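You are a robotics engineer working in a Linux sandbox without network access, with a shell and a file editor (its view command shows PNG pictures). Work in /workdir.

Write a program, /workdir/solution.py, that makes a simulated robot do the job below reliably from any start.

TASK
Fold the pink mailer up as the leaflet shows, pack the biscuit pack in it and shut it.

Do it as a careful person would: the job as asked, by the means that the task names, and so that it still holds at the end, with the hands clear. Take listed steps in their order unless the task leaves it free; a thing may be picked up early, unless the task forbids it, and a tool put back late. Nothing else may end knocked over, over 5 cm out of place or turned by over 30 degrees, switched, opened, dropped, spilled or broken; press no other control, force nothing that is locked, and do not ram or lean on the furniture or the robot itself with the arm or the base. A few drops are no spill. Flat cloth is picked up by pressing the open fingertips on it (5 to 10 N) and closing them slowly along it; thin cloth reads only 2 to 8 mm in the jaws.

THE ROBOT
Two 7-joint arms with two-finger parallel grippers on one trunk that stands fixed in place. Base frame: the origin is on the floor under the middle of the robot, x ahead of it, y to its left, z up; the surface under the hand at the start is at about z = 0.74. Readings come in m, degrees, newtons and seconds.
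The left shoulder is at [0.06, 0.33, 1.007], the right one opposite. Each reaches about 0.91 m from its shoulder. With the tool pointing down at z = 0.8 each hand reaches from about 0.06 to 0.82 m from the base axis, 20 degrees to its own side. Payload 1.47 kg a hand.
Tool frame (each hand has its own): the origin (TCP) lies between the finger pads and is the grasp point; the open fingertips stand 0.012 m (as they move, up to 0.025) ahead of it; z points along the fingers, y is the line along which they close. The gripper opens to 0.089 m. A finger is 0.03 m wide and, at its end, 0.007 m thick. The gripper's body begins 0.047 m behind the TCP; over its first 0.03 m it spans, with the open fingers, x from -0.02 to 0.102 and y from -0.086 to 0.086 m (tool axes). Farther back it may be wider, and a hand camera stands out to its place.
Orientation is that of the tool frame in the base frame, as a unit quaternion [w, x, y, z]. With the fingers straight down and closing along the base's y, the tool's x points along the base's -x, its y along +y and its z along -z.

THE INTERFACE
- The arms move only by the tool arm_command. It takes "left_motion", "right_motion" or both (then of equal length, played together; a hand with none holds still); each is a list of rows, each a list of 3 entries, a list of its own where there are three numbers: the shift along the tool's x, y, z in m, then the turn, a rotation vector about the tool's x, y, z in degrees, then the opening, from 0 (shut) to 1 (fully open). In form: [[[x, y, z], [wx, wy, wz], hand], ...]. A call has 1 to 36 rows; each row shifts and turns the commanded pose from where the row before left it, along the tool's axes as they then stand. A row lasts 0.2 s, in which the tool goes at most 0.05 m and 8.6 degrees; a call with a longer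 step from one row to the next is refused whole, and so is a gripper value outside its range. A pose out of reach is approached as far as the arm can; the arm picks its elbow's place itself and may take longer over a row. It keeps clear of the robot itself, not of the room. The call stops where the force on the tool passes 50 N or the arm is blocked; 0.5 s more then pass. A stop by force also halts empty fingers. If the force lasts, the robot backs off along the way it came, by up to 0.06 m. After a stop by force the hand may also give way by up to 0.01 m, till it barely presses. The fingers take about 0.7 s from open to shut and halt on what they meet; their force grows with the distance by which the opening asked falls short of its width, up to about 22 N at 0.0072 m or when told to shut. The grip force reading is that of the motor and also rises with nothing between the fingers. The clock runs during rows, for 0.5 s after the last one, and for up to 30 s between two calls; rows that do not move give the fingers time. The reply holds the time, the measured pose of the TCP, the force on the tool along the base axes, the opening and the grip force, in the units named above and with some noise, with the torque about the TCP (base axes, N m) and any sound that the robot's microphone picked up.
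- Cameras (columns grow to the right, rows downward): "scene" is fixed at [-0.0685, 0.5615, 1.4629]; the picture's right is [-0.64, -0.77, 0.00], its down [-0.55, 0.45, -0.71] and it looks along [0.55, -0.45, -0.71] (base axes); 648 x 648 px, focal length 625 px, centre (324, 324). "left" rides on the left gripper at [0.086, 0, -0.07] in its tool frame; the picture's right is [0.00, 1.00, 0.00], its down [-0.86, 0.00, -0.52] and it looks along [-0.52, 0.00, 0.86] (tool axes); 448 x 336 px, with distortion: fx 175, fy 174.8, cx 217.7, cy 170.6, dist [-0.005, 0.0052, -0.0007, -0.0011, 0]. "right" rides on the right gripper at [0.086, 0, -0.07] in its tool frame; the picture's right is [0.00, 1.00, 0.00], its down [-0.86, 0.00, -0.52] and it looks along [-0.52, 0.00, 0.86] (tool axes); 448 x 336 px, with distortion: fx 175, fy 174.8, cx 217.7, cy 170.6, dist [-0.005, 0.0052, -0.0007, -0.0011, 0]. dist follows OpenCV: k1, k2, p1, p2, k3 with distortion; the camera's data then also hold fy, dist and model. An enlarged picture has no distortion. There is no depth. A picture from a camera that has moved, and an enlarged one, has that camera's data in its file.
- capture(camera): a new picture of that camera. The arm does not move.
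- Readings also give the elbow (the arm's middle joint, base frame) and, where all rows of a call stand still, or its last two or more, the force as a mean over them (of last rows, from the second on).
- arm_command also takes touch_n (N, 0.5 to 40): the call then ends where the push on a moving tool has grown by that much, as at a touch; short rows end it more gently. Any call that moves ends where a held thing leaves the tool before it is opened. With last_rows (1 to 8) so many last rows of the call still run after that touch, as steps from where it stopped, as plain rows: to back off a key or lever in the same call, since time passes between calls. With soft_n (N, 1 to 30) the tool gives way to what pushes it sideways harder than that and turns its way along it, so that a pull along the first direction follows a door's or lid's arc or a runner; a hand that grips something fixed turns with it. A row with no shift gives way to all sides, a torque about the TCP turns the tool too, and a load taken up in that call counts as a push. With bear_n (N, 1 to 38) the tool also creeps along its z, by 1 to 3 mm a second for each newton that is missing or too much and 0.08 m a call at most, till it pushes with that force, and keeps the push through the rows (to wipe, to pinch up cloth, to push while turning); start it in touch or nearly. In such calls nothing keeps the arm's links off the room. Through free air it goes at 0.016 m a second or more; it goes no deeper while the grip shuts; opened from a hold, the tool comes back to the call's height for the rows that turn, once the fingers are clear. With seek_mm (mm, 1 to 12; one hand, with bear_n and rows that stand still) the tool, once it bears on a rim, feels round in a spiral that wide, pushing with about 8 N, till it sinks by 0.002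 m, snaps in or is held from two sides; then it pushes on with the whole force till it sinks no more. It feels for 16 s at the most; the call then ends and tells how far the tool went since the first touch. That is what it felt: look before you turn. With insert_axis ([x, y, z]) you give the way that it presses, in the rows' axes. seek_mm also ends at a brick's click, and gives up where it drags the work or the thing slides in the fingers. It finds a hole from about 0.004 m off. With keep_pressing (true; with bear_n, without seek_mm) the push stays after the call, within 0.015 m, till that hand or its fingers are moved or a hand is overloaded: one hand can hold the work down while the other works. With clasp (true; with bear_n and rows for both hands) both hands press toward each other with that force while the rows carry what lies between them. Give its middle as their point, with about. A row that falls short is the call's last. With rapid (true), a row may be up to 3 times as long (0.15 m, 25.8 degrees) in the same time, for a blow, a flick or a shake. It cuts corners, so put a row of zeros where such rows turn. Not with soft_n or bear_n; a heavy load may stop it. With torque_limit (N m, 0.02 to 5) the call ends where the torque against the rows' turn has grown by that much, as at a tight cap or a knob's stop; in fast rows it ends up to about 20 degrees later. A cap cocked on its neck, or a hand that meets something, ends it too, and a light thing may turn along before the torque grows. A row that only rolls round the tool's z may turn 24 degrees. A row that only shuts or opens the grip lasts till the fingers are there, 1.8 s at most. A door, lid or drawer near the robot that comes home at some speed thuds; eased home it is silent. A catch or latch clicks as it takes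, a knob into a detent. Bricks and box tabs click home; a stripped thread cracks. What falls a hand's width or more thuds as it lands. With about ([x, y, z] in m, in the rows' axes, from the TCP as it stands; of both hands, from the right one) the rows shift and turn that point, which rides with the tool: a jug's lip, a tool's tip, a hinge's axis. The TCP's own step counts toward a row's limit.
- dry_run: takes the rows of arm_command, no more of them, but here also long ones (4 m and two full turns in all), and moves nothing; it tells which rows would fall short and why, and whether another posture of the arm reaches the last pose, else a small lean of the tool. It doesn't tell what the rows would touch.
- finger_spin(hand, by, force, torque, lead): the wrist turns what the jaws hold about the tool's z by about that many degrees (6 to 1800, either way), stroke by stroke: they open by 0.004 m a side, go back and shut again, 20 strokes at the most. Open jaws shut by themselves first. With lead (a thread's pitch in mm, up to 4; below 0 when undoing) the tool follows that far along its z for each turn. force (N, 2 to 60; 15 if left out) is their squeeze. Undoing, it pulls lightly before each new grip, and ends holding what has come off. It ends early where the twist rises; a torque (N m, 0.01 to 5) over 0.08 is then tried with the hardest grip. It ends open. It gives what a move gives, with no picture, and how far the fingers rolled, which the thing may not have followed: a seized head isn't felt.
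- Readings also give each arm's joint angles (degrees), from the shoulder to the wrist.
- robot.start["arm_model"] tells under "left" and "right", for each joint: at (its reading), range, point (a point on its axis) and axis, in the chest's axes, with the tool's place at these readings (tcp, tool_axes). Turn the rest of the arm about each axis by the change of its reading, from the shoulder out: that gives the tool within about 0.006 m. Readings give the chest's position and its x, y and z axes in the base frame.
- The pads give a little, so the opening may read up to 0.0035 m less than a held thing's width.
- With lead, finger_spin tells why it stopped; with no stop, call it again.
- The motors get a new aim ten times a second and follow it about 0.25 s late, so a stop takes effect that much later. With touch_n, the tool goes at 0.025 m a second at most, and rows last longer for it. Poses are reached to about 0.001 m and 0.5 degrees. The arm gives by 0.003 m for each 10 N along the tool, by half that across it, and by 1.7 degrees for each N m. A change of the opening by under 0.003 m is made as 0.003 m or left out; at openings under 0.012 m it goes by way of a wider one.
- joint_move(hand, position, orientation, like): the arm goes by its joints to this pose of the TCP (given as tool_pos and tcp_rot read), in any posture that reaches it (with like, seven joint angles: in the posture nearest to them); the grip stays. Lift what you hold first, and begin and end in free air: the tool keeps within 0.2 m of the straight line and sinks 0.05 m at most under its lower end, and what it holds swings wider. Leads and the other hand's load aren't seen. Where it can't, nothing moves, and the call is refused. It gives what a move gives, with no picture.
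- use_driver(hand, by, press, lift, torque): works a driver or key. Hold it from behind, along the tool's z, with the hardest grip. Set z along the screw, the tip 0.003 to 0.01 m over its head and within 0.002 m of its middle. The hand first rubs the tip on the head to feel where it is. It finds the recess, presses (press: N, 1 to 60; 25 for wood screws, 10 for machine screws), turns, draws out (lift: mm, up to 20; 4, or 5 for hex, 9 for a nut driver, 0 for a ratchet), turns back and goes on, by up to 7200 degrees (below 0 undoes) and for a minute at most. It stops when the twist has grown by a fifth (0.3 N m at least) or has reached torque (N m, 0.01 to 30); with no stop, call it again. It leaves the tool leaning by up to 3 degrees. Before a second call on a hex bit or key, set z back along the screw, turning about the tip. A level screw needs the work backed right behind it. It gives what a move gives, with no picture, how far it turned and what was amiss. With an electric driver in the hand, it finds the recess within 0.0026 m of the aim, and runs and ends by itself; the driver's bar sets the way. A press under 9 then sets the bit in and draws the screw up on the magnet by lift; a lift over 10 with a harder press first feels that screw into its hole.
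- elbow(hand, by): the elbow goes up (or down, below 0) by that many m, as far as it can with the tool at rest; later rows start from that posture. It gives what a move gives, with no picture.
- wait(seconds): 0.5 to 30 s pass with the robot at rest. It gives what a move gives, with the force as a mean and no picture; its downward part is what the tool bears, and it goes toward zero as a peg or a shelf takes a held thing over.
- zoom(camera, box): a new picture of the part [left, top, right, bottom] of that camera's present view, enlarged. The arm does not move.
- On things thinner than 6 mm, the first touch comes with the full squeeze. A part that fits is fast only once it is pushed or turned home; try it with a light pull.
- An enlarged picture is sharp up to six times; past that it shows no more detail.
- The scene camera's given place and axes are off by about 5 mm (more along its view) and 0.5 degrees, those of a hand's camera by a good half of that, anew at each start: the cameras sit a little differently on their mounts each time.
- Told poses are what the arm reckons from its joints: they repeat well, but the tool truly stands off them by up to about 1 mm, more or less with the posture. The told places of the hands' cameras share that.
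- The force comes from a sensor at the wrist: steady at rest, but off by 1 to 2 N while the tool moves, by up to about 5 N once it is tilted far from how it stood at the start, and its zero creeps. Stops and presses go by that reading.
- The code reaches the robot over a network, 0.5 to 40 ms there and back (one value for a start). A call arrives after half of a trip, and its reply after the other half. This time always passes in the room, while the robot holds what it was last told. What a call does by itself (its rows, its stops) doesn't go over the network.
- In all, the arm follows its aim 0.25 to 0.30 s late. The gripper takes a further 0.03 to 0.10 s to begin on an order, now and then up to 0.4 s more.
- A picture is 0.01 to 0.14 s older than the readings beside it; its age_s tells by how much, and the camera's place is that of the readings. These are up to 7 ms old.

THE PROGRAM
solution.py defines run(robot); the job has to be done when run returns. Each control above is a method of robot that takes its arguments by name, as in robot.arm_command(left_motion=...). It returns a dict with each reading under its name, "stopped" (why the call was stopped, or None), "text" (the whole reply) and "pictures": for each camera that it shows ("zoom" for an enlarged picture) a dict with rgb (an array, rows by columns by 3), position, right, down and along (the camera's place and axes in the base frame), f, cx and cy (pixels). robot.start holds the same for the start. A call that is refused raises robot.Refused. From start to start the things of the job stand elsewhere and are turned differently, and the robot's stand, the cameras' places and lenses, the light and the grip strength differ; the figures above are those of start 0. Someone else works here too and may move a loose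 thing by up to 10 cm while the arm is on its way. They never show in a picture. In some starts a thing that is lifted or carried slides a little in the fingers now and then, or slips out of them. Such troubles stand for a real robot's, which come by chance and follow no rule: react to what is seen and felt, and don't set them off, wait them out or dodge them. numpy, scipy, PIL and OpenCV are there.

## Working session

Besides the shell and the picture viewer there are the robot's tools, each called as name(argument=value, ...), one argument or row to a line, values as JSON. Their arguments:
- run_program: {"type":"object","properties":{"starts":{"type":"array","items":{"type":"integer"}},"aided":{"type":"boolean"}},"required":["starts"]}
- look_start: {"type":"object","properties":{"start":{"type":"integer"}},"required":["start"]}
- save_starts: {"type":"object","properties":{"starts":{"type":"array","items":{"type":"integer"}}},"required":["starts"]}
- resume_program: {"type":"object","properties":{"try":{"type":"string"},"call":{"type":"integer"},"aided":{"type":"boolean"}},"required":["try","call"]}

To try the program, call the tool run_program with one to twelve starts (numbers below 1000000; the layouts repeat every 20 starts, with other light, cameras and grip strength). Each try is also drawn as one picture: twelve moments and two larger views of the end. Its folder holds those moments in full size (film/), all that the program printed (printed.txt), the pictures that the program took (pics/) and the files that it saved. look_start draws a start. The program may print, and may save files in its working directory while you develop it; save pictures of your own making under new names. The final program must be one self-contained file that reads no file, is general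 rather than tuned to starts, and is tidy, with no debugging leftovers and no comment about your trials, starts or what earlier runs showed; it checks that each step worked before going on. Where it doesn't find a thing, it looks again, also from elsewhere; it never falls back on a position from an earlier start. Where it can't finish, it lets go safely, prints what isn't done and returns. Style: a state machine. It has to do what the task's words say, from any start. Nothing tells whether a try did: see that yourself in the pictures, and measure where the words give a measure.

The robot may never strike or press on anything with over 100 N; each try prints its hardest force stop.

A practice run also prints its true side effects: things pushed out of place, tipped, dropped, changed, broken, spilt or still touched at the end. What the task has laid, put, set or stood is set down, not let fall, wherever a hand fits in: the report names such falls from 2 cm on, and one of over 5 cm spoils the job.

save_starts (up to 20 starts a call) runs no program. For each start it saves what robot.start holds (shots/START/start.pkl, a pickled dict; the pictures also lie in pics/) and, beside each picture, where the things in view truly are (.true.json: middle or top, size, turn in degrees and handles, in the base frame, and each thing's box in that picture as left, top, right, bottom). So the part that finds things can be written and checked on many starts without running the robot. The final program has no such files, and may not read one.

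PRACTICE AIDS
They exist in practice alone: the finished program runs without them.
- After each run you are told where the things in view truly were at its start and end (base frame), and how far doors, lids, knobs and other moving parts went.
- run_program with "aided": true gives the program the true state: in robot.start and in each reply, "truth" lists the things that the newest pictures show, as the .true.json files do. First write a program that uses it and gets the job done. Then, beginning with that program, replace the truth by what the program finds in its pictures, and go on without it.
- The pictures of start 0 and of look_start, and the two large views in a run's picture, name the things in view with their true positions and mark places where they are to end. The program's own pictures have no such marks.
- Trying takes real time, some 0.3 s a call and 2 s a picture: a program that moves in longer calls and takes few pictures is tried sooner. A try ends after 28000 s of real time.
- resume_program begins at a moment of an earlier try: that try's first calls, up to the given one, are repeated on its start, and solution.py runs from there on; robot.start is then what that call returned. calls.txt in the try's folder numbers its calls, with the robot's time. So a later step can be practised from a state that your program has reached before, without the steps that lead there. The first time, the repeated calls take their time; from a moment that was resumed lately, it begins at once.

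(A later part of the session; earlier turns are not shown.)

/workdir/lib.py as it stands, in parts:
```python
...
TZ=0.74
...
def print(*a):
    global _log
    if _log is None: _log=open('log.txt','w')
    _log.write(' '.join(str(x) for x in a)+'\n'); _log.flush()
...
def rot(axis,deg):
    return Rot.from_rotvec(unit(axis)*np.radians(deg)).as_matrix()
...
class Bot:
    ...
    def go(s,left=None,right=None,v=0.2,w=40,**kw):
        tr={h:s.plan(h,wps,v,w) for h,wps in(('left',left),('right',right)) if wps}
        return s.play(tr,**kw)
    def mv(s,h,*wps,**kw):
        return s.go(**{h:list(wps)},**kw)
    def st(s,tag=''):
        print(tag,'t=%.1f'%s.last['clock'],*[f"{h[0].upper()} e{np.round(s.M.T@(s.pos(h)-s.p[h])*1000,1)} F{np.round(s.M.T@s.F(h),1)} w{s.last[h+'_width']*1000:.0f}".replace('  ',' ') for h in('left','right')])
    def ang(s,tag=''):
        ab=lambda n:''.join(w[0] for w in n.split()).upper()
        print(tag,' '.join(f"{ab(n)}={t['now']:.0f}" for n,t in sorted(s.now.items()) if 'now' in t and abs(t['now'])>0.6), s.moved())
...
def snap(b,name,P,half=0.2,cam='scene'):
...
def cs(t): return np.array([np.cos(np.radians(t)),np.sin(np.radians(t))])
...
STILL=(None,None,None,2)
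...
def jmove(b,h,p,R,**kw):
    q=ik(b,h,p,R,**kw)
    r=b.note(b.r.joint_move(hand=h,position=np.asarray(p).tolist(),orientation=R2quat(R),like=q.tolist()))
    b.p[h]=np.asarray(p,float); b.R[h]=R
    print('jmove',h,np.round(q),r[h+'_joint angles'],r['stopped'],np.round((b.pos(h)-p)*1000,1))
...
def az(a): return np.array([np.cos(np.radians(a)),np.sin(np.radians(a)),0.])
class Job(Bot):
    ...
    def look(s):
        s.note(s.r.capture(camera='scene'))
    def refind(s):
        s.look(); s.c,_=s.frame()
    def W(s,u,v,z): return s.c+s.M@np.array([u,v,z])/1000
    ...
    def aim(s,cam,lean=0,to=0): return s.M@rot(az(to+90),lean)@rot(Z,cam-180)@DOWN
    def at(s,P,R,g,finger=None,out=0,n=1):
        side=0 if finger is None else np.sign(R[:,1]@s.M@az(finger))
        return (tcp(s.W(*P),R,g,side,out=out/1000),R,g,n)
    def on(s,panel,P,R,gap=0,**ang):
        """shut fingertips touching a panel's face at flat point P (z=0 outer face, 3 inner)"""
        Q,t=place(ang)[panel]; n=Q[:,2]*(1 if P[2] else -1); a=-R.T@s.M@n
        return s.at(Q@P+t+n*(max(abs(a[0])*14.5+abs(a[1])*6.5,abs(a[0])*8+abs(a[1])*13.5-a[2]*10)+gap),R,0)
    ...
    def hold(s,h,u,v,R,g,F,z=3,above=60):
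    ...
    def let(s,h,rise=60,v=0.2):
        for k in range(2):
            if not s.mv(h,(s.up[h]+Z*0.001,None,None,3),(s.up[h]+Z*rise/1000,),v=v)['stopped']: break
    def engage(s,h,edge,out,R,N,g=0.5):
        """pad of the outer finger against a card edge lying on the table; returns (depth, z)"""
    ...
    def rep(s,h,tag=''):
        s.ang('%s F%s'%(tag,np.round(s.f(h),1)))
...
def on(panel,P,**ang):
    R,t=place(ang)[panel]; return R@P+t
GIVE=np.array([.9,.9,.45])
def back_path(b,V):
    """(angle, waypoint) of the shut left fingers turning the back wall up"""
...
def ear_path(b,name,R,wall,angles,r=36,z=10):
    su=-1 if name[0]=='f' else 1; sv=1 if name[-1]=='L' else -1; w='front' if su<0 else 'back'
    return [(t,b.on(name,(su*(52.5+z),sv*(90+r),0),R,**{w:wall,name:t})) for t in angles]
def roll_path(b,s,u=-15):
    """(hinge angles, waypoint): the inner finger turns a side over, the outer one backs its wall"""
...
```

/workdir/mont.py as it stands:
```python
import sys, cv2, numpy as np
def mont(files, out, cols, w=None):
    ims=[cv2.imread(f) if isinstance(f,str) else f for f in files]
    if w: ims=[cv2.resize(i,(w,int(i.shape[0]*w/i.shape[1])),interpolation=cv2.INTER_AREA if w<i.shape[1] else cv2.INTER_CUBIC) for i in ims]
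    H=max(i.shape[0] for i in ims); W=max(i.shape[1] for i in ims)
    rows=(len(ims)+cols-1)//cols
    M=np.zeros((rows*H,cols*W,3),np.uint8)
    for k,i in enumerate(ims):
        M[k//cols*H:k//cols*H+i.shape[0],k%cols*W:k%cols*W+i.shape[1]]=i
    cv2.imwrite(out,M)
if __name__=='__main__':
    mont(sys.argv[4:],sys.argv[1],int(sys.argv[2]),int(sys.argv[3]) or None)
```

```bash
cd /workdir; python - <<'EOF'
s=open('lib.py').read()
s=s.replace("sv*(90+r),0),R,**{w:wall,name:t})) for t in angles]","sv*(90+r+max(0,30-t)*.16),0),R,**{w:wall,name:t})) for t in angles]")
open('lib.py','w').write(s)
EOF
cat > steps.py <<'EOF'
HAND={1:'left',-1:'right'}
def lift(b,h,R,hinge,out,L,z,d,N,T,ts,v=0.04):
    """friction lift of an edge that lies L from the hinge point, toward azimuth out"""
    wps=[]; n=az(out)
    for t in ts:
        c,s=cs(t); F=N*(-c*n-s*Z)+T*min(1,t/14)*(-s*n+c*Z)
        P=np.array([*hinge,z])+L*(c*n+s*Z)+F*[d/N,d/N,GIVE[2]]
        wps.append(b.at(P,R,.5,out))
    b.mv(h,*wps,STILL,v=v)
    return P
def page_turn(b,V=-60):
    R=b.aim(90,5,180)
    b.hold('left',72,V,b.aim(90,32,0),0,25)
    d,z=b.engage('right',(-105.2,V),180,R,9)
    P=lift(b,'right',R,(52.5,V),180,157.7,z,d,8,1.6,np.arange(2,54,3),v=.06); b.rep('right','up')
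    P=lift(b,'right',R,(52.5,V),180,157.7,z,d*.8,8,1.6,(44,36,28,22),v=.1)
    b.mv('right',b.at(P-[22,0,0],R,.5,180),b.at((-125,V,70),R,.5,180)); 
    b.let('left',40,v=0.05); b.ang('let')
def front_wall(b,V=-60):
    R=b.aim(90,5,180); RL=b.aim(90,28,0)
    b.hold('left',18,V,RL,0,28,above=45)
    d,z=b.engage('right',(-105.2,V),180,R,13)
    P=lift(b,'right',R,(-52.5,V),180,52.7,z,d,13,4.7,np.arange(3,47,3),v=.03); b.rep('right','lift')
    P=lift(b,'right',R,(-52.5,V),180,52.7,z,d*.8,13,2,(36,28,22),v=.06)
    b.mv('right',b.at((-115,V,P[2]),R,.5,180),b.at((-115,V,3),R,.5,180)); b.rep('right','rel')
    b.let('left',35,v=.08); b.hold('left',24,62,RL,0,28,above=40)
    def T(t,s=13):
        P=on('front',(-105.2,V,0),front=t)-s*Z if t<85 else on('front',(-105.2+s,V,0),front=t)
        c,n=cs(t); P=P+GIVE*4*np.array([n,0,c])
        P[2]=max(P[2],2)
        return b.at(P,R,.5,180)
    b.mv('right',*[T(t) for t in (15,22,30,40,50,60,75,90,105,120,135,145,155)],STILL,v=.06); b.rep('right','max')
    b.mv('right',*[T(t) for t in (140,120,100,80,60)],v=.06); b.rep('right','rest')
    b.mv('right',b.at((-75,V,90),R,.5,180))
    b.let('left',90); b.refind(); b.ang('front')
def back_wall(b,V=-35):
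    path=[w for t,w in back_path(b,V)]; RH=b.aim(90,45,-90); p,R,g,_=path[0]; out=b.M@X*.008
    b.go(left=[b.at((120,V,150),R,0),(p+out+Z*.1,R,0)],right=[b.at((-30,-130,110),b.aim(90,25,-90),0),b.at((-8,-124,75),RH,0)])
    b.hold('right',-8,-124,RH,0,28)
    b.mv('left',(p+out,R,0),path[0])
    for a,c in ((1,4),(4,7),(7,10),(10,13)):
        b.mv('left',*path[a:c],STILL,v=.12); b.rep('left',c)
    for t in (150,156,162):
        b.mv('left',b.on('back',(94.5,V,0),b.aim(90,30,0),back=t),STILL,v=.05); b.rep('left',t)
    b.mv('left',*[b.on('back',(94.5,V,0),b.aim(90,l,0),back=t) for t,l in ((145,30),(130,34),(115,38),(100,42),(85,45))],b.at((110,V,50),b.aim(90,45,0),0),v=.06)
    b.refind(); b.ang('back')
    b.mv('left',b.at((150,V,90),b.aim(90,25,0),0),b.at((130,200,170),b.aim(90,10,90),0))
    b.let('right',90)
def carry(b,x,y,heading,V=-45):
    R=b.aim(90,25,-90)
    b.mv('right',b.at((-56,V-30,100),R,.45),b.at((-56,V,16),R,.45),b.at((-52.5,V,16),R,0,n=4)); b.rep('right','pinch'); b.st()
    b.c=np.array([x,y,TZ]); b.M=rot(Z,heading)
    b.mv('right',b.at((-52.5,V,16),b.aim(90,25,-90),0),STILL,v=.1,w=15); b.refind(); b.rep('right','carried')
def ears(b,s,front=90):
    h=HAND[s]; n=h[0].upper(); b.refind(); back=b.T['back wall']['now']
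    R=b.aim(180,48,112*s); path=[w for t,w in ear_path(b,'bear'+n,R,back,(-25,0,25,50,75,100,120,140,160,140,110,80,60),z=14)]
    p=path[0][0]+b.M@[0,s*.045,.03]
    jmove(b,h,p+b.M@[0,s*.02,.08],R)
    b.mv(h,(p,R,0),path[0]); b.mv(h,*path[1:9],STILL,v=.08); b.look(); b.rep(h,'bear')
    b.mv(h,*path[9:],(path[-1][0]+b.M@[0,s*.03,.07],),v=.1); b.look(); b.rep(h,'rest')
    R=b.aim(180,30,80*s); path=[w for t,w in ear_path(b,'fear'+n,R,front,(-25,0,25,50,75,100,120,140,160,140,110,80,60),z=12)]
    p=path[0][0]+b.M@[0,s*.02,.07]
    b.mv(h,(p,R,0),path[0]); b.mv(h,*path[1:9],STILL,v=.08); b.look(); b.rep(h,'fear')
    b.mv(h,*path[9:],(path[-1][0]+b.M@[0,s*.02,.08],),v=.1); b.look(); b.rep(h,'rest')
def side(b,s):
    h=HAND[s]; R=b.aim(180,5,90*s); b.refind()
    d,z=b.engage(h,(-27,205.8*s),90*s,R,4.5)
    P=lift(b,h,R,(-27,93.2*s),90*s,112.6,z,d,4.5,1.3,np.arange(2,52,3),v=.06); b.look(); b.rep(h,'lift')
    P=lift(b,h,R,(-27,93.2*s),90*s,112.6,z,d*.8,4.5,.5,(42,34,26),v=.1)
    path=roll_path(b,s); p,Q,g,_=path[0][1]
    b.mv(h,b.at(P+[0,20*s,0],R,.5,90*s),b.at((-27,225*s,90),R,.5,90*s),(p+b.M@[0,s*.045,.05],Q,g),(p+b.M@[0,s*.04,.003],Q,g)); b.look(); b.rep(h,'rest')
    for a,c in ((0,3),(3,6),(6,7),(7,8),(8,9),(9,10),(10,11),(11,12),(12,13)):
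        b.mv(h,*[w for _,w in path[a:c]],STILL,v=.06,w=20); b.look(); b.rep(h,c)
        if c==10: snap(b,'s%d'%(2+s),b.W(0,0,50),.2)
    r=b.mv(h,b.at((-15,89.8*s,14),b.aim(180),0,n=4),STILL); b.look(); b.rep(h,'pinch'); b.st(); print([l for l in r['text'].split('\n') if not l.startswith(('left','right','chest','clock'))])
EOF
cat > e.py <<'EOF'
def run(robot):
    b=Job(robot)
    jmove(b,'left',b.W(60,150,200),b.aim(90,32,0)); jmove(b,'right',b.W(-100,-150,200),b.aim(90,5,180))
    page_turn(b); front_wall(b); back_wall(b); carry(b,.45,.19,3); ears(b,1)
    snap(b,'s0',b.W(0,0,50),.25)
EOF
./B
```

```text
(no output)
```

run_program(
  starts=[19],
  aided=true,
)

```text
start 19: the program ran to its end; ended at 119 s after 65 calls; force stops 0; side effects: mailer front is still touched; picture: runs/027_start19/film.png
truly, at the start (base frame, m): pink mailer middle [0.385, 0.194, 0.741], turned -94.0 degrees; biscuit pack middle [0.545, -0.118, 0.75], turned 140.0 degrees; pink mailer inside top [0.389, 0.194, 0.743], turned -94.0 degrees; pink mailer left inner wall middle [0.397, 0.373, 0.741], turned to 0.0 degrees (shut 90.0, open 0.0); pink mailer left wall top middle [0.395, 0.344, 0.741], turned to 0.0 degrees (shut 90.0, open 0.0); pink mailer left back ear middle [0.47, 0.301, 0.741], turned to 0.0 degrees (shut 90.0, open 0.0); pink mailer left outer wall middle [0.393, 0.314, 0.741], turned to -0.0 degrees (shut 90.0, open 0.0); pink mailer left lid wing middle [0.548, 0.285, 0.741], turned to 0.0 degrees (shut 90.0, open 0.0); pink mailer left front ear middle [0.315, 0.312, 0.741], turned to -0.0 degrees (shut 90.0, open 0.0); pink mailer right inner wall middle [0.373, 0.015, 0.741], turned to 0.0 degrees (shut 90.0, open 0.0);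 pink mailer back wall middle [0.464, 0.189, 0.741], turned to -0.0 degrees (shut 90.0, open 0.0); pink mailer right wall top middle [0.375, 0.045, 0.741], turned to 0.0 degrees (shut 90.0, open 0.0); pink mailer lid middle [0.541, 0.184, 0.741], turned to -0.0 degrees (shut 90.0, open 0.0); pink mailer right outer wall middle [0.377, 0.074, 0.741], turned to -0.0 degrees (shut 90.0, open 0.0); pink mailer right back ear middle [0.455, 0.077, 0.741], turned to 0.0 degrees (shut 90.0, open 0.0); pink mailer tuck flap middle [0.615, 0.179, 0.741], turned to -0.0 degrees (shut 90.0, open 0.0)
truly, at the end (base frame, m): pink mailer middle [0.449, 0.189, 0.742], turned -87.0 degrees; biscuit pack middle [0.545, -0.118, 0.75], turned 140.0 degrees; pink mailer inside top [0.453, 0.189, 0.743], turned -87.0 degrees; pink mailer front wall middle [0.396, 0.186, 0.768], turned to 89.6 degrees (shut 90.0, open 0.0); pink mailer right front ear middle [0.4, 0.073, 0.767], turned to -3.8 degrees (shut 90.0, open 0.0); pink mailer right outer wall middle [0.455, 0.069, 0.742], turned to 0.0 degrees (shut 90.0, open 0.0); pink mailer left front ear middle [0.414, 0.28, 0.767], turned to 82.1 degrees (shut 90.0, open 0.0); pink mailer right wall top middle [0.456, 0.039, 0.742], turned to 1.1 degrees (shut 90.0, open 0.0); pink mailer left wall top middle [0.442, 0.338, 0.742], turned to -0.0 degrees (shut 90.0, open 0.0); pink mailer left inner wall middle [0.44, 0.368, 0.742], turned to -0.0 degrees (shut 90.0, open 0.0); pink mailer left outer wall middle [0.443, 0.308, 0.742], turned to 0.3 degrees (shut 90.0, open 0.0); pink mailer left back ear middle [0.484, 0.284, 0.773], turned to 80.5 degrees (shut 90.0, open 0.0); pink mailer left lid wing middle [0.532, 0.294, 0.84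], turned to 0.0 degrees (shut 90.0, open 0.0); pink mailer back wall middle [0.51, 0.192, 0.767], turned to 70.3 degrees (shut 90.0, open 0.0); pink mailer right back ear middle [0.517, 0.079, 0.764], turned to -5.2 degrees (shut 90.0, open 0.0); pink mailer right inner wall middle [0.458, 0.01, 0.742], turned to 0.0 degrees (shut 90.0, open 0.0)
truly, parts that move: pink mailer left inner wall turns from 90 (shut) to 0 (open) degrees: 0 at the start, 0 to 0 on the way, -0 at the end; pink mailer left wall top turns from 90 (shut) to 0 (open) degrees: 0 at the start, 0 to 0 on the way, -0 at the end; pink mailer left back ear turns from 90 (shut) to 0 (open) degrees: 0 at the start, -18.2 to 155.4 on the way, 80.5 at the end; pink mailer left outer wall turns from 90 (shut) to 0 (open) degrees: -0 at the start, -0 to 0.5 on the way, 0.3 at the end; pink mailer left lid wing turns from 90 (shut) to 0 (open) degrees: 0 at the start, 0 to 0 on the way, 0 at the end; pink mailer left front ear turns from 90 (shut) to 0 (open) degrees: -0 at the start, -16.5 to 158.9 on the way, 82.1 at the end; pink mailer right inner wall turns from 90 (shut) to 0 (open) degrees: 0 at the start, 0 to 0 on the way, 0 at the end; pink mailer back wall turns from 90 (shut) to 0 (open) degrees: -0 at the start, -0 to 145.3 on the way, 70.3 at the end
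```

```bash
cd /workdir; ./L
```

```text
jmove left [-0. 14. 0. 103. -2. 94. 86.] [0.0, 14.1, -0.1, 103.3, -2.0, 94.6, 86.5] None [0.5 -0.1 0. ]
jmove right [63. -6. -0. 128. -6. 55. -20.] [56.6, -5.7, 6.0, 128.4, -5.1, 55.4, -20.8] None [-0.2 0.4 0.1]
hold 1 [0.7 -0.3 25.9]
engage z 0.1 d 9.4 [-8.3 -0.7 2.6]
up F[-6.2 -0.6 4.9] BW=50 FW=7 ROW=5 ((0.405, 0.193, 0.782), -94.0, 50)
let BW=19 FW=1 RBE=1 ROW=1 ((0.388, 0.194, 0.759), -94.0, 19)
hold 1 [0.1 -0.8 30.6]
engage z 0.9 d 13.3 [-12.6 -3.3 3.9]
lift F[-12. -2.9 5.3] BW=18 FW=45 RBE=1 ((0.385, 0.195, 0.741), -94.0, 0)
rel F[0.5 -0.8 1.6] BW=18 FW=15 RBE=1 ((0.386, 0.195, 0.741), -94.0, 0)
hold 1 [0.1 -0.2 29.2]
max F[-4.8 -3.8 13. ] BW=18 FW=143 LFE=-16 RBE=1 RFE=-16 
rest F[-0.1 0.1 0.2] BW=18 FW=73 LFE=-4 RFE=-4 
front BW=18 FW=73 LFE=-4 RFE=-4 ((0.387, 0.195, 0.753), -94.0, 13)
hold 1 [-0.6 1. 26.5]|4 F[0.9 0.4 -0.2] BW=37 FW=72 L=6 RBE=1 RFE=-4 RWT=1 TF=1 ((0.385, 0.195, 0.742), -93.0, 0)|7 F[0.5 -0.3 -1. ] BW=63 FW=72 LFE=-4 L=10 RBE=1 RFE=-4 RWT=1 TF=3 |10 F[0.9 0.4 0.2] BW=100 FW=72 L=7 RBE=1 RFE=-4 RWT=1 TF=1 ((0.385, 0.195, 0.741), -93.0, 0)|13 F[2.6 0.6 0.4] BW=130 FW=72 L=1 RBE=1 RFE=-4 RWT=1 TF=1 |150 F[4.3 1.6 8.7] BW=140 FW=72 LBE=-5 L=1 RBE=-6 RFE=-4 RWT=1 TF=1 |156 F[4.9 1.5 11.2] BW=142 FW=72 LBE=-12 L=1 RBE=-12 RFE=-4 RWT=1 TF=1 |162 F[3.9 2.3 16.9] BW=145 FW=72 LBE=-18 L=1 RBE=-18 RFE=-4 RWT=1 TF=1 
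back BW=78 FW=72 LBE=-5 L=1 RBE=-5 RFE=-4 RWT=1 TF=1 
pinch F[-0.2 0.2 0.4] BW=76 FW=90 LBE=-5 LFE=-4 L=1 RBE=-5 RFE=-4 RWT=1 ((0.383, 0.194, 0.742), -93.0, 0)| L e[0.9 0.6 0.9] F[-0.3 -0.2 -0.1] w0 R e[-1.3 -0.2 0.8] F[-0.2 0.2 0.4] w3
carried F[0.2 0.2 0.3] BW=75 FW=90 LBE=-5 LFE=-4 L=1 RBE=-5 RFE=-4 RWT=1 ((0.449, 0.188, 0.742), -87.0, 0)
jmove left [-27. 11. -0. 129. 58. 61. 116.] [-25.2, 10.9, -2.4, 128.4, 58.5, 61.3, 115.9] None [0.3 -0.2 0.2]
bear F[-1.2 0.4 -0.2] BW=70 FW=89 LBE=155 LFE=-4 L=1 RBE=-5 RFE=-4 RWT=1 ((0.45, 0.188, 0.742), -88.0, 0)
rest F[-0.6 -0.1 -0.5] BW=70 FW=90 LBE=80 LFE=-4 RBE=-5 RFE=-4 RWT=1 ((0.449, 0.188, 0.742), -87.0, 0)
fear F[0.5 0.4 -0.4] BW=70 FW=90 LBE=80 LFE=159 RBE=-5 RFE=-4 RWT=1 ((0.449, 0.189, 0.742), -87.0, 0)
rest F[-0.1 -0.1 -0.2] BW=70 FW=90 LBE=80 LFE=82 RBE=-5 RFE=-4 RWT=1 |
```

```bash
cd /workdir
cat > e.py <<'EOF'
def run(robot):
    b=Job(robot); b.g['right']=0; R=b.aim(90,25,-90); V=-45
    b.mv('right',b.at((-52.5,V,16),R,.6,n=4),STILL); b.look(); b.ang('released')
    b.mv('right',b.at((-52.5,V,16),R,0,n=4),STILL)
    R=b.aim(180,30,80); path=[w for t,w in ear_path(b,'fearL',R,90,(60,80,100,120,140,160),z=12)]
    b.mv('left',*path,STILL,v=.1); b.look(); b.rep('left','fear')
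    b.mv('left',*path[::-1],STILL,v=.1); b.look(); b.rep('left','rest')
    b.mv('left',*path,STILL,v=.1); robot.wait(seconds=8); b.look(); b.rep('left','fear 8')
    b.mv('left',*path[::-1],STILL,v=.1); b.look(); b.rep('left','rest')
    robot.wait(seconds=10); b.look(); b.rep('left','later')
    b.mv('left',*path,STILL,v=.1); robot.wait(seconds=20); b.look(); b.rep('left','fear 20')
    b.mv('left',*path[::-1],STILL,v=.02); b.look(); b.rep('left','rest')
EOF
./B; tail -3 runs/027*/calls.txt
```

```text
63 119.2 s arm_command
64 119.2 s capture
65 119.2 s zoom
```

resume_program(
  try="027_start19",
  call=64,
  aided=true,
)

```text
start 19: the program ran to its end; ended at 185 s after 19 calls; force stops 0; side effects: mailer front is still touched; picture: runs/028_start19/film.png
truly, at the start (base frame, m): pink mailer middle [0.385, 0.194, 0.741], turned -94.0 degrees; biscuit pack middle [0.545, -0.118, 0.75], turned 140.0 degrees; pink mailer inside top [0.389, 0.194, 0.743], turned -94.0 degrees; pink mailer left inner wall middle [0.397, 0.373, 0.741], turned to 0.0 degrees (shut 90.0, open 0.0); pink mailer left wall top middle [0.395, 0.344, 0.741], turned to 0.0 degrees (shut 90.0, open 0.0); pink mailer left back ear middle [0.47, 0.301, 0.741], turned to 0.0 degrees (shut 90.0, open 0.0); pink mailer left outer wall middle [0.393, 0.314, 0.741], turned to -0.0 degrees (shut 90.0, open 0.0); pink mailer left lid wing middle [0.548, 0.285, 0.741], turned to 0.0 degrees (shut 90.0, open 0.0); pink mailer left front ear middle [0.315, 0.312, 0.741], turned to -0.0 degrees (shut 90.0, open 0.0); pink mailer right inner wall middle [0.373, 0.015, 0.741], turned to 0.0 degrees (shut 90.0, open 0.0); pink mailer back wall middle [0.464, 0.189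, 0.741], turned to -0.0 degrees (shut 90.0, open 0.0); pink mailer right wall top middle [0.375, 0.045, 0.741], turned to 0.0 degrees (shut 90.0, open 0.0); pink mailer lid middle [0.541, 0.184, 0.741], turned to -0.0 degrees (shut 90.0, open 0.0); pink mailer right outer wall middle [0.377, 0.074, 0.741], turned to -0.0 degrees (shut 90.0, open 0.0); pink mailer right back ear middle [0.455, 0.077, 0.741], turned to 0.0 degrees (shut 90.0, open 0.0); pink mailer tuck flap middle [0.615, 0.179, 0.741], turned to -0.0 degrees (shut 90.0, open 0.0)
truly, at the end (base frame, m): pink mailer middle [0.449, 0.187, 0.742], turned -87.0 degrees; biscuit pack middle [0.545, -0.118, 0.75], turned 140.0 degrees; pink mailer inside top [0.453, 0.187, 0.743], turned -87.0 degrees; pink mailer left outer wall middle [0.442, 0.307, 0.742], turned to 0.2 degrees (shut 90.0, open 0.0); pink mailer left wall top middle [0.441, 0.337, 0.742], turned to -0.0 degrees (shut 90.0, open 0.0); pink mailer left front ear middle [0.414, 0.274, 0.768], turned to 93.0 degrees (shut 90.0, open 0.0); pink mailer front wall middle [0.396, 0.184, 0.769], turned to 89.3 degrees (shut 90.0, open 0.0); pink mailer right front ear middle [0.401, 0.072, 0.768], turned to -3.8 degrees (shut 90.0, open 0.0); pink mailer left inner wall middle [0.439, 0.366, 0.742], turned to -0.0 degrees (shut 90.0, open 0.0); pink mailer left back ear middle [0.484, 0.283, 0.773], turned to 80.4 degrees (shut 90.0, open 0.0); pink mailer right outer wall middle [0.455, 0.067, 0.742], turned to 0.0 degrees (shut 90.0, open 0.0); pink mailer right wall top middle [0.457, 0.037, 0.742], turned to 1.0 degrees (shut 90.0, open 0.0); pink mailer back wall middle [0.511, 0.19, 0.766], turned to 70.0 degrees (shut 90.0, open 0.0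); pink mailer right back ear middle [0.518, 0.078, 0.764], turned to -5.2 degrees (shut 90.0, open 0.0); pink mailer left lid wing middle [0.532, 0.293, 0.84], turned to 0.0 degrees (shut 90.0, open 0.0); pink mailer right inner wall middle [0.458, 0.008, 0.743], turned to 0.0 degrees (shut 90.0, open 0.0)
truly, parts that move: pink mailer left inner wall turns from 90 (shut) to 0 (open) degrees: 0 at the start, 0 to 0 on the way, -0 at the end; pink mailer left wall top turns from 90 (shut) to 0 (open) degrees: 0 at the start, 0 to 0 on the way, -0 at the end; pink mailer left back ear turns from 90 (shut) to 0 (open) degrees: 0 at the start, -18.2 to 155.4 on the way, 80.4 at the end; pink mailer left outer wall turns from 90 (shut) to 0 (open) degrees: -0 at the start, -0 to 0.5 on the way, 0.2 at the end; pink mailer left lid wing turns from 90 (shut) to 0 (open) degrees: 0 at the start, 0 to 0 on the way, 0 at the end; pink mailer left front ear turns from 90 (shut) to 0 (open) degrees: -0 at the start, -16.5 to 158.9 on the way, 93 at the end; pink mailer right inner wall turns from 90 (shut) to 0 (open) degrees: 0 at the start, 0 to 0 on the way, 0 at the end; pink mailer back wall turns from 90 (shut) to 0 (open) degrees: -0 at the start, -0 to 145.3 on the way, 70 at the end
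```

```bash
cd /workdir; ./L
```

```text
released BW=70 FW=73 LBE=80 LFE=82 RBE=-5 RFE=-4 RWT=1 ((0.45, 0.189, 0.741), -87.0, 0)
fear F[0.4 0.4 -0.3] BW=70 FW=89 LBE=80 LFE=158 RBE=-5 RFE=-4 RWT=1 ((0.448, 0.187, 0.742), -87.0, 0)
rest F[-0.3 0.1 -0.2] BW=70 FW=89 LBE=80 LFE=86 RBE=-5 RFE=-4 RWT=1 ((0.449, 0.187, 0.742), -87.0, 1)
fear 8 F[0.6 0.5 -0.7] BW=70 FW=89 LBE=80 LFE=157 RBE=-5 RFE=-4 RWT=1 
rest F[-0.2 0. -0.3] BW=70 FW=89 LBE=80 LFE=93 RBE=-5 RFE=-4 RWT=1 
later F[-0.2 0. -0.3] BW=70 FW=89 LBE=80 LFE=93 RBE=-5 RFE=-4 RWT=1 
fear 20 F[0.3 0.3 -0.1] BW=70 FW=89 LBE=80 LFE=156 RBE=-5 RFE=-4 RWT=1 
rest F[0. 0. 0.1] BW=70 FW=89 LBE=80 LFE=93 RBE=-5 RFE=-4 RWT=1 |
```

View /workdir/runs/027_start19/s0.png

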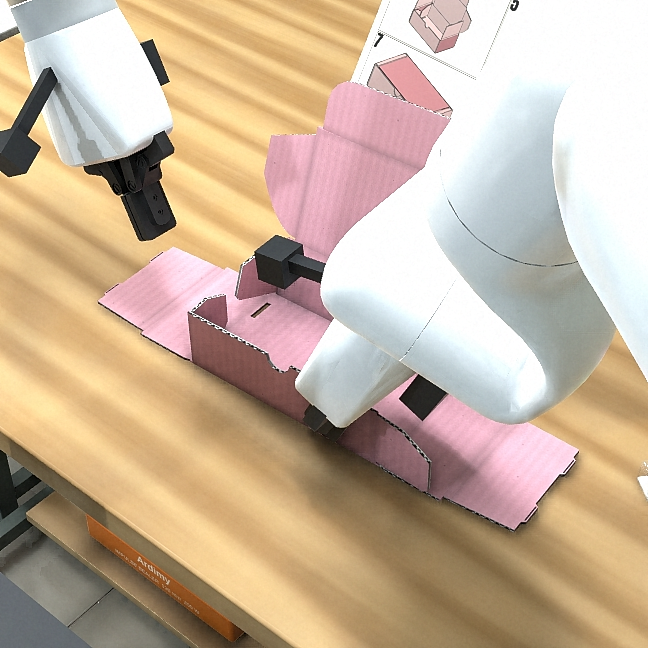

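```bash
cd /workdir
cat >> steps.py <<'EOF'
def swap(b):
    R=b.aim(180,6,90)
    b.mv('right',b.at((-52.5,-45,16),b.aim(90,25,-90),.6,n=4),b.at((-56,-85,110),b.aim(90,25,-90),.6),b.at((-56,-150,150),b.aim(90,25,-90),0))
    b.refind()
    jmove(b,'left',b.W(-12,90,130),R)
    b.hold('left',-12,55,R,0,28,above=70)
def heard(r): return [l for l in r['text'].split('\n') if not l.startswith(('left','right','chest','clock'))]
EOF
cat > e.py <<'EOF'
def run(robot):
    b=Job(robot); b.g['right']=0
    swap(b); ears(b,-1,73)
    jmove(b,'right',b.W(-27,-200,120),b.aim(180,5,-90))
    side(b,-1); snap(b,'s2',b.W(0,0,50),.2)
EOF
./B
```

```text
(no output)
```

resume_program(
  try="027_start19",
  call=64,
  aided=true,
)

```text
start 19: the program ran to its end; ended at 195 s after 51 calls; force stops 0; side effects: mailer right front ear is still touched; picture: runs/029_start19/film.png
truly, at the start (base frame, m): pink mailer middle [0.385, 0.194, 0.741], turned -94.0 degrees; biscuit pack middle [0.545, -0.118, 0.75], turned 140.0 degrees; pink mailer inside top [0.389, 0.194, 0.743], turned -94.0 degrees; pink mailer left inner wall middle [0.397, 0.373, 0.741], turned to 0.0 degrees (shut 90.0, open 0.0); pink mailer left wall top middle [0.395, 0.344, 0.741], turned to 0.0 degrees (shut 90.0, open 0.0); pink mailer left back ear middle [0.47, 0.301, 0.741], turned to 0.0 degrees (shut 90.0, open 0.0); pink mailer left outer wall middle [0.393, 0.314, 0.741], turned to -0.0 degrees (shut 90.0, open 0.0); pink mailer left lid wing middle [0.548, 0.285, 0.741], turned to 0.0 degrees (shut 90.0, open 0.0); pink mailer left front ear middle [0.315, 0.312, 0.741], turned to -0.0 degrees (shut 90.0, open 0.0); pink mailer right inner wall middle [0.373,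 0.015, 0.741], turned to 0.0 degrees (shut 90.0, open 0.0); pink mailer back wall middle [0.464, 0.189, 0.741], turned to -0.0 degrees (shut 90.0, open 0.0); pink mailer right wall top middle [0.375, 0.045, 0.741], turned to 0.0 degrees (shut 90.0, open 0.0); pink mailer lid middle [0.541, 0.184, 0.741], turned to -0.0 degrees (shut 90.0, open 0.0); pink mailer right outer wall middle [0.377, 0.074, 0.741], turned to -0.0 degrees (shut 90.0, open 0.0); pink mailer right back ear middle [0.455, 0.077, 0.741], turned to 0.0 degrees (shut 90.0, open 0.0); pink mailer tuck flap middle [0.615, 0.179, 0.741], turned to -0.0 degrees (shut 90.0, open 0.0)
truly, at the end (base frame, m): pink mailer middle [0.448, 0.19, 0.741], turned -88.0 degrees; biscuit pack middle [0.545, -0.118, 0.75], turned 140.0 degrees; pink mailer inside top [0.452, 0.19, 0.743], turned -88.0 degrees; pink mailer right front ear middle [0.41, 0.099, 0.774], turned to 90.0 degrees (shut 90.0, open 0.0); pink mailer right outer wall middle [0.453, 0.07, 0.743], turned to 3.3 degrees (shut 90.0, open 0.0); pink mailer left front ear middle [0.402, 0.281, 0.774], turned to 81.9 degrees (shut 90.0, open 0.0); pink mailer right back ear middle [0.493, 0.099, 0.773], turned to 81.8 degrees (shut 90.0, open 0.0); pink mailer left back ear middle [0.485, 0.286, 0.773], turned to 80.4 degrees (shut 90.0, open 0.0); pink mailer right wall top middle [0.454, 0.041, 0.745], turned to -0.8 degrees (shut 90.0, open 0.0); pink mailer left outer wall middle [0.443, 0.31, 0.742], turned to 0.2 degrees (shut 90.0, open 0.0); pink mailer front wall middle [0.385, 0.188, 0.765], turned to 66.0 degrees (shut 90.0, open 0.0); pink mailer back wall middle [0.511, 0.193, 0.766], turned to 67.0 degrees (shut 90.0, open 0.0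); pink mailer right inner wall middle [0.455, 0.011, 0.745], turned to -1.5 degrees (shut 90.0, open 0.0); pink mailer left wall top middle [0.441, 0.34, 0.742], turned to -0.0 degrees (shut 90.0, open 0.0); pink mailer right lid wing middle [0.545, 0.093, 0.838], turned to 0.3 degrees (shut 90.0, open 0.0); pink mailer left inner wall middle [0.44, 0.369, 0.742], turned to -0.0 degrees (shut 90.0, open 0.0)
truly, parts that move: pink mailer left inner wall turns from 90 (shut) to 0 (open) degrees: 0 at the start, 0 to 0 on the way, -0 at the end; pink mailer left wall top turns from 90 (shut) to 0 (open) degrees: 0 at the start, 0 to 0 on the way, -0 at the end; pink mailer left back ear turns from 90 (shut) to 0 (open) degrees: 0 at the start, 0 to 80.5 on the way, 80.4 at the end; pink mailer left outer wall turns from 90 (shut) to 0 (open) degrees: -0 at the start, -0 to 0.3 on the way, 0.2 at the end; pink mailer left lid wing turns from 90 (shut) to 0 (open) degrees: 0 at the start, 0 to 0 on the way, 0 at the end; pink mailer left front ear turns from 90 (shut) to 0 (open) degrees: -0 at the start, -0 to 82.1 on the way, 81.9 at the end; pink mailer right inner wall turns from 90 (shut) to 0 (open) degrees: 0 at the start, -1.5 to 0 on the way, -1.5 at the end; pink mailer back wall turns from 90 (shut) to 0 (open) degrees: -0 at the start, -0 to 70.3 on the way, 67 at the end
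```

```bash
cd /workdir; ./L;  d=$(ls -d runs/* | tail -1); python mont.py v/a.png 2 648 $d/s?.png
```

```text
jmove left [ 65. -19. -60. 145. -15. 45. -159.] [63.4, -18.6, -58.2, 145.1, -14.2, 44.6, -160.2] None [0.4 -0. 0.1]
hold 2 [0. 0.6 29.9]
jmove right [27. 16. 0. 123. 87. 31. 129.] [25.9, 16.4, 1.6, 123.3, 87.7, 30.5, 127.8] None [0.3 0.3 -0.2]
bear F[-1.1 0.8 0.4] BW=67 FW=73 LBE=80 LFE=82 RBE=157 RFE=-4 RWT=1 ((0.45, 0.189, 0.741), -87.0, 0)
rest F[-0.4 0.6 -0.3] BW=67 FW=73 LBE=80 LFE=82 RBE=82 RFE=-4 RWT=1 
fear F[0.6 0.3 0.8] BW=67 FW=67 LBE=80 LFE=82 RBE=82 RFE=159 RWT=1 
rest F[-0.2 0.2 -0.1] BW=67 FW=66 LBE=80 LFE=82 RBE=82 RFE=83 RWT=1 
jmove right [ 27. 10. 12. 124. 3. 43. -146.] [26.1, 10.3, 13.4, 124.3, 2.1, 42.7, -145.4] None [-0.1 0.1 0.3]
engage z 0.7 d 3.6 [-1.3 -7.1 3.4]
lift F[-0.3 0.2 0.2] BW=67 FW=66 LBE=80 LFE=82 RBE=82 RFE=83 RIW=-2 ROW=3 RWT=-1 
STOP stopped in row 6 (right hand): the arm was blocked (forearm on something outside); the com
rest F[-0.2 0.2 0.1] BW=67 FW=66 LBE=80 LFE=82 RFE=83 RIW=-2 ROW=3 RWT=-1 
STOP stopped in row 2 (right hand): the arm was blocked (forearm on something outside); the com|3 F[-0.2 0.1 0.1] BW=67 FW=66 LBE=80 LFE=82 RFE=83 RIW=-2 ROW=3 RWT=-1 ((0.451, 0.188, 0.741), -87.0, 0)
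STOP stopped in row 4 (right hand): the arm was blocked; the commanded pose is now the measured|6 F[-0.1 0.3 0.1] BW=67 FW=66 LBE=80 LFE=82 RFE=83 RIW=-2 ROW=3 RWT=-1 ((0.451, 0.189, 0.741), -87.0, 0)
SHORT right [-4. 2. -8.] ['hardest press of base, trunk or arm so far: 59 N', 'stops so far: 3']|7 F[-0.1 -0.1 0. ] BW=67 FW=66 LBE=80 LFE=82 RBE=82 RFE=83 RIW=-2 ROW=3 RWT=-1 |8 F[0. 0.2 0. ] BW=67 FW=66 LBE=80 LFE=82 RBE=82 RFE=84 RIW=-2 ROW=3 RWT=-1 ((0.451, 0.19, 0.741), -87.0, 0)|9 F[-0.2 -0.1 0. ] BW=67 FW=66 LBE=80 LFE=82 RBE=82 RFE=83 RIW=-2 ROW=3 RWT=-1 ((0.45, 0.191, 0.741), -88.0, 0)|10 F[-0.3 0.1 0.1] BW=67 FW=66 LBE=80 LFE=82 RBE=82 RFE=83 RIW=-2 ROW=3 RWT=-1 ((0.45, 0.192, 0.741), -88.0, 0)|11 F[-0.2 0.1 0.2] BW=67 FW=66 LBE=80 LFE=82 RBE=82 RFE=83 RIW=-2 ROW=3 RWT=-1 ((0.449, 0.192, 0.741), -88.0, 0)|12 F[-0.2 0.1 0.4] BW=67 FW=66 LBE=80 LFE=82 RBE=82 RFE=83 RIW=-2 ROW=3 RWT=-1 |13 F[-0.2 0.2 0.4] BW=67 FW=66 LBE=80 LFE=82 RBE=82 RFE=83 RIW=-2 ROW=3 RWT=-1 ((0.449, 0.193, 0.741), -88.0, 0)
pinch F[0.8 1. 3.2] BW=67 FW=66 LBE=80 LFE=82 RBE=82 RFE=90 RIW=-2 ROW=3 RWT=-1 ((0.448, 0.19, 0.741), -88.0, 0)| L e[7.9 -3.7 12. ] F[-0.4 -0.1 -0.5] w0 R e[0.7 0.3 2. ] F[0.8 1. 3.2] w3|['hardest press of base, trunk or arm so far: 59 N', 'stops so far: 3']|
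```

```bash
cd /workdir; d=$(ls -d runs/* | tail -1); ls $d/film; cat $d/calls.txt | tr '\n' ' ' | sed 's/arm_command/a/g; s/capture/c/g; s/ s / /g' | cut -c1-1500; python - <<EOF
import cv2,glob
from mont import mont
f=sorted(glob.glob('$d/film/*.png'))
mont([cv2.imread(x)[:,90:-90] for x in f[4:10]],'v/a.png',3,460)
EOF
```

```text
00_119s.png
01_122s.png
02_136s.png
03_149s.png
04_157s.png
05_173s.png
06_177s.png
07_181s.png
08_185s.png
09_190s.png
10_193s.png
11_195s.png
1 2.2 joint_move 2 5.4 joint_move 3 8.2 a 4 9.9 a 5 11.3 a 6 13.4 a 7 14.6 a 8 15.8 a 9 17.5 a 10 18.7 a 11 23.2 a 12 25.6 a 13 26.7 a 14 28.7 a 15 30.4 a 16 32.2 a 17 33.5 a 18 34.9 a 19 36.1 a 20 37.8 a 21 39.0 a 22 42.9 a 23 44.5 a 24 45.4 a 25 47.2 a 26 49.1 a 27 50.9 a 28 52.3 a 29 56.4 a 30 58.8 a 31 59.9 a 32 61.6 a 33 61.7 c 34 64.7 a 35 66.2 a 36 68.0 a 37 69.3 a 38 71.5 a 39 73.6 a 40 75.8 a 41 78.1 a 42 80.3 a 43 81.6 a 44 82.8 a 45 84.0 a 46 87.1 a 47 87.1 c 48 89.7 a 49 91.6 a 50 100.0 a 51 101.8 a 52 101.8 c 53 101.9 c 54 103.7 joint_move 55 105.3 a 56 108.8 a 57 108.9 c 58 111.2 a 59 111.3 c 60 113.0 a 61 116.6 a 62 116.6 c 63 119.2 a 64 119.2 c 65 122.4 a 66 122.4 c 67 129.4 joint_move 68 131.5 a 69 133.2 a 70 134.6 a 71 136.0 a 72 136.0 c 73 141.7 joint_move 74 143.3 a 75 146.6 a 76 146.7 c 77 149.0 a 78 149.1 c 79 150.8 a 80 154.2 a 81 154.2 c 82 156.6 a 83 156.6 c 84 163.8 joint_move 85 163.8 c 86 165.4 a 87 166.6 a 88 168.3 a 89 172.7 a 90 172.7 c 91 174.3 a 92 177.3 a 93 177.3 c 94 179.0 a 95 179.1 c 96 181.0 a 97 181.1 c 98 183.8 a 99 183.8 c 100 185.2 a 101 185.2 c 102 186.8 a 103 186.8 c 104 188.6 a 105 188.7 c 106 188.7 zoom 107 190.3 a 108 190.3 c 109 191.7 a 110 191.7 c 111 192.9 a 112 192.9 c 113 194.9 a 114 194.9 c 115 194.9 zoom 
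```

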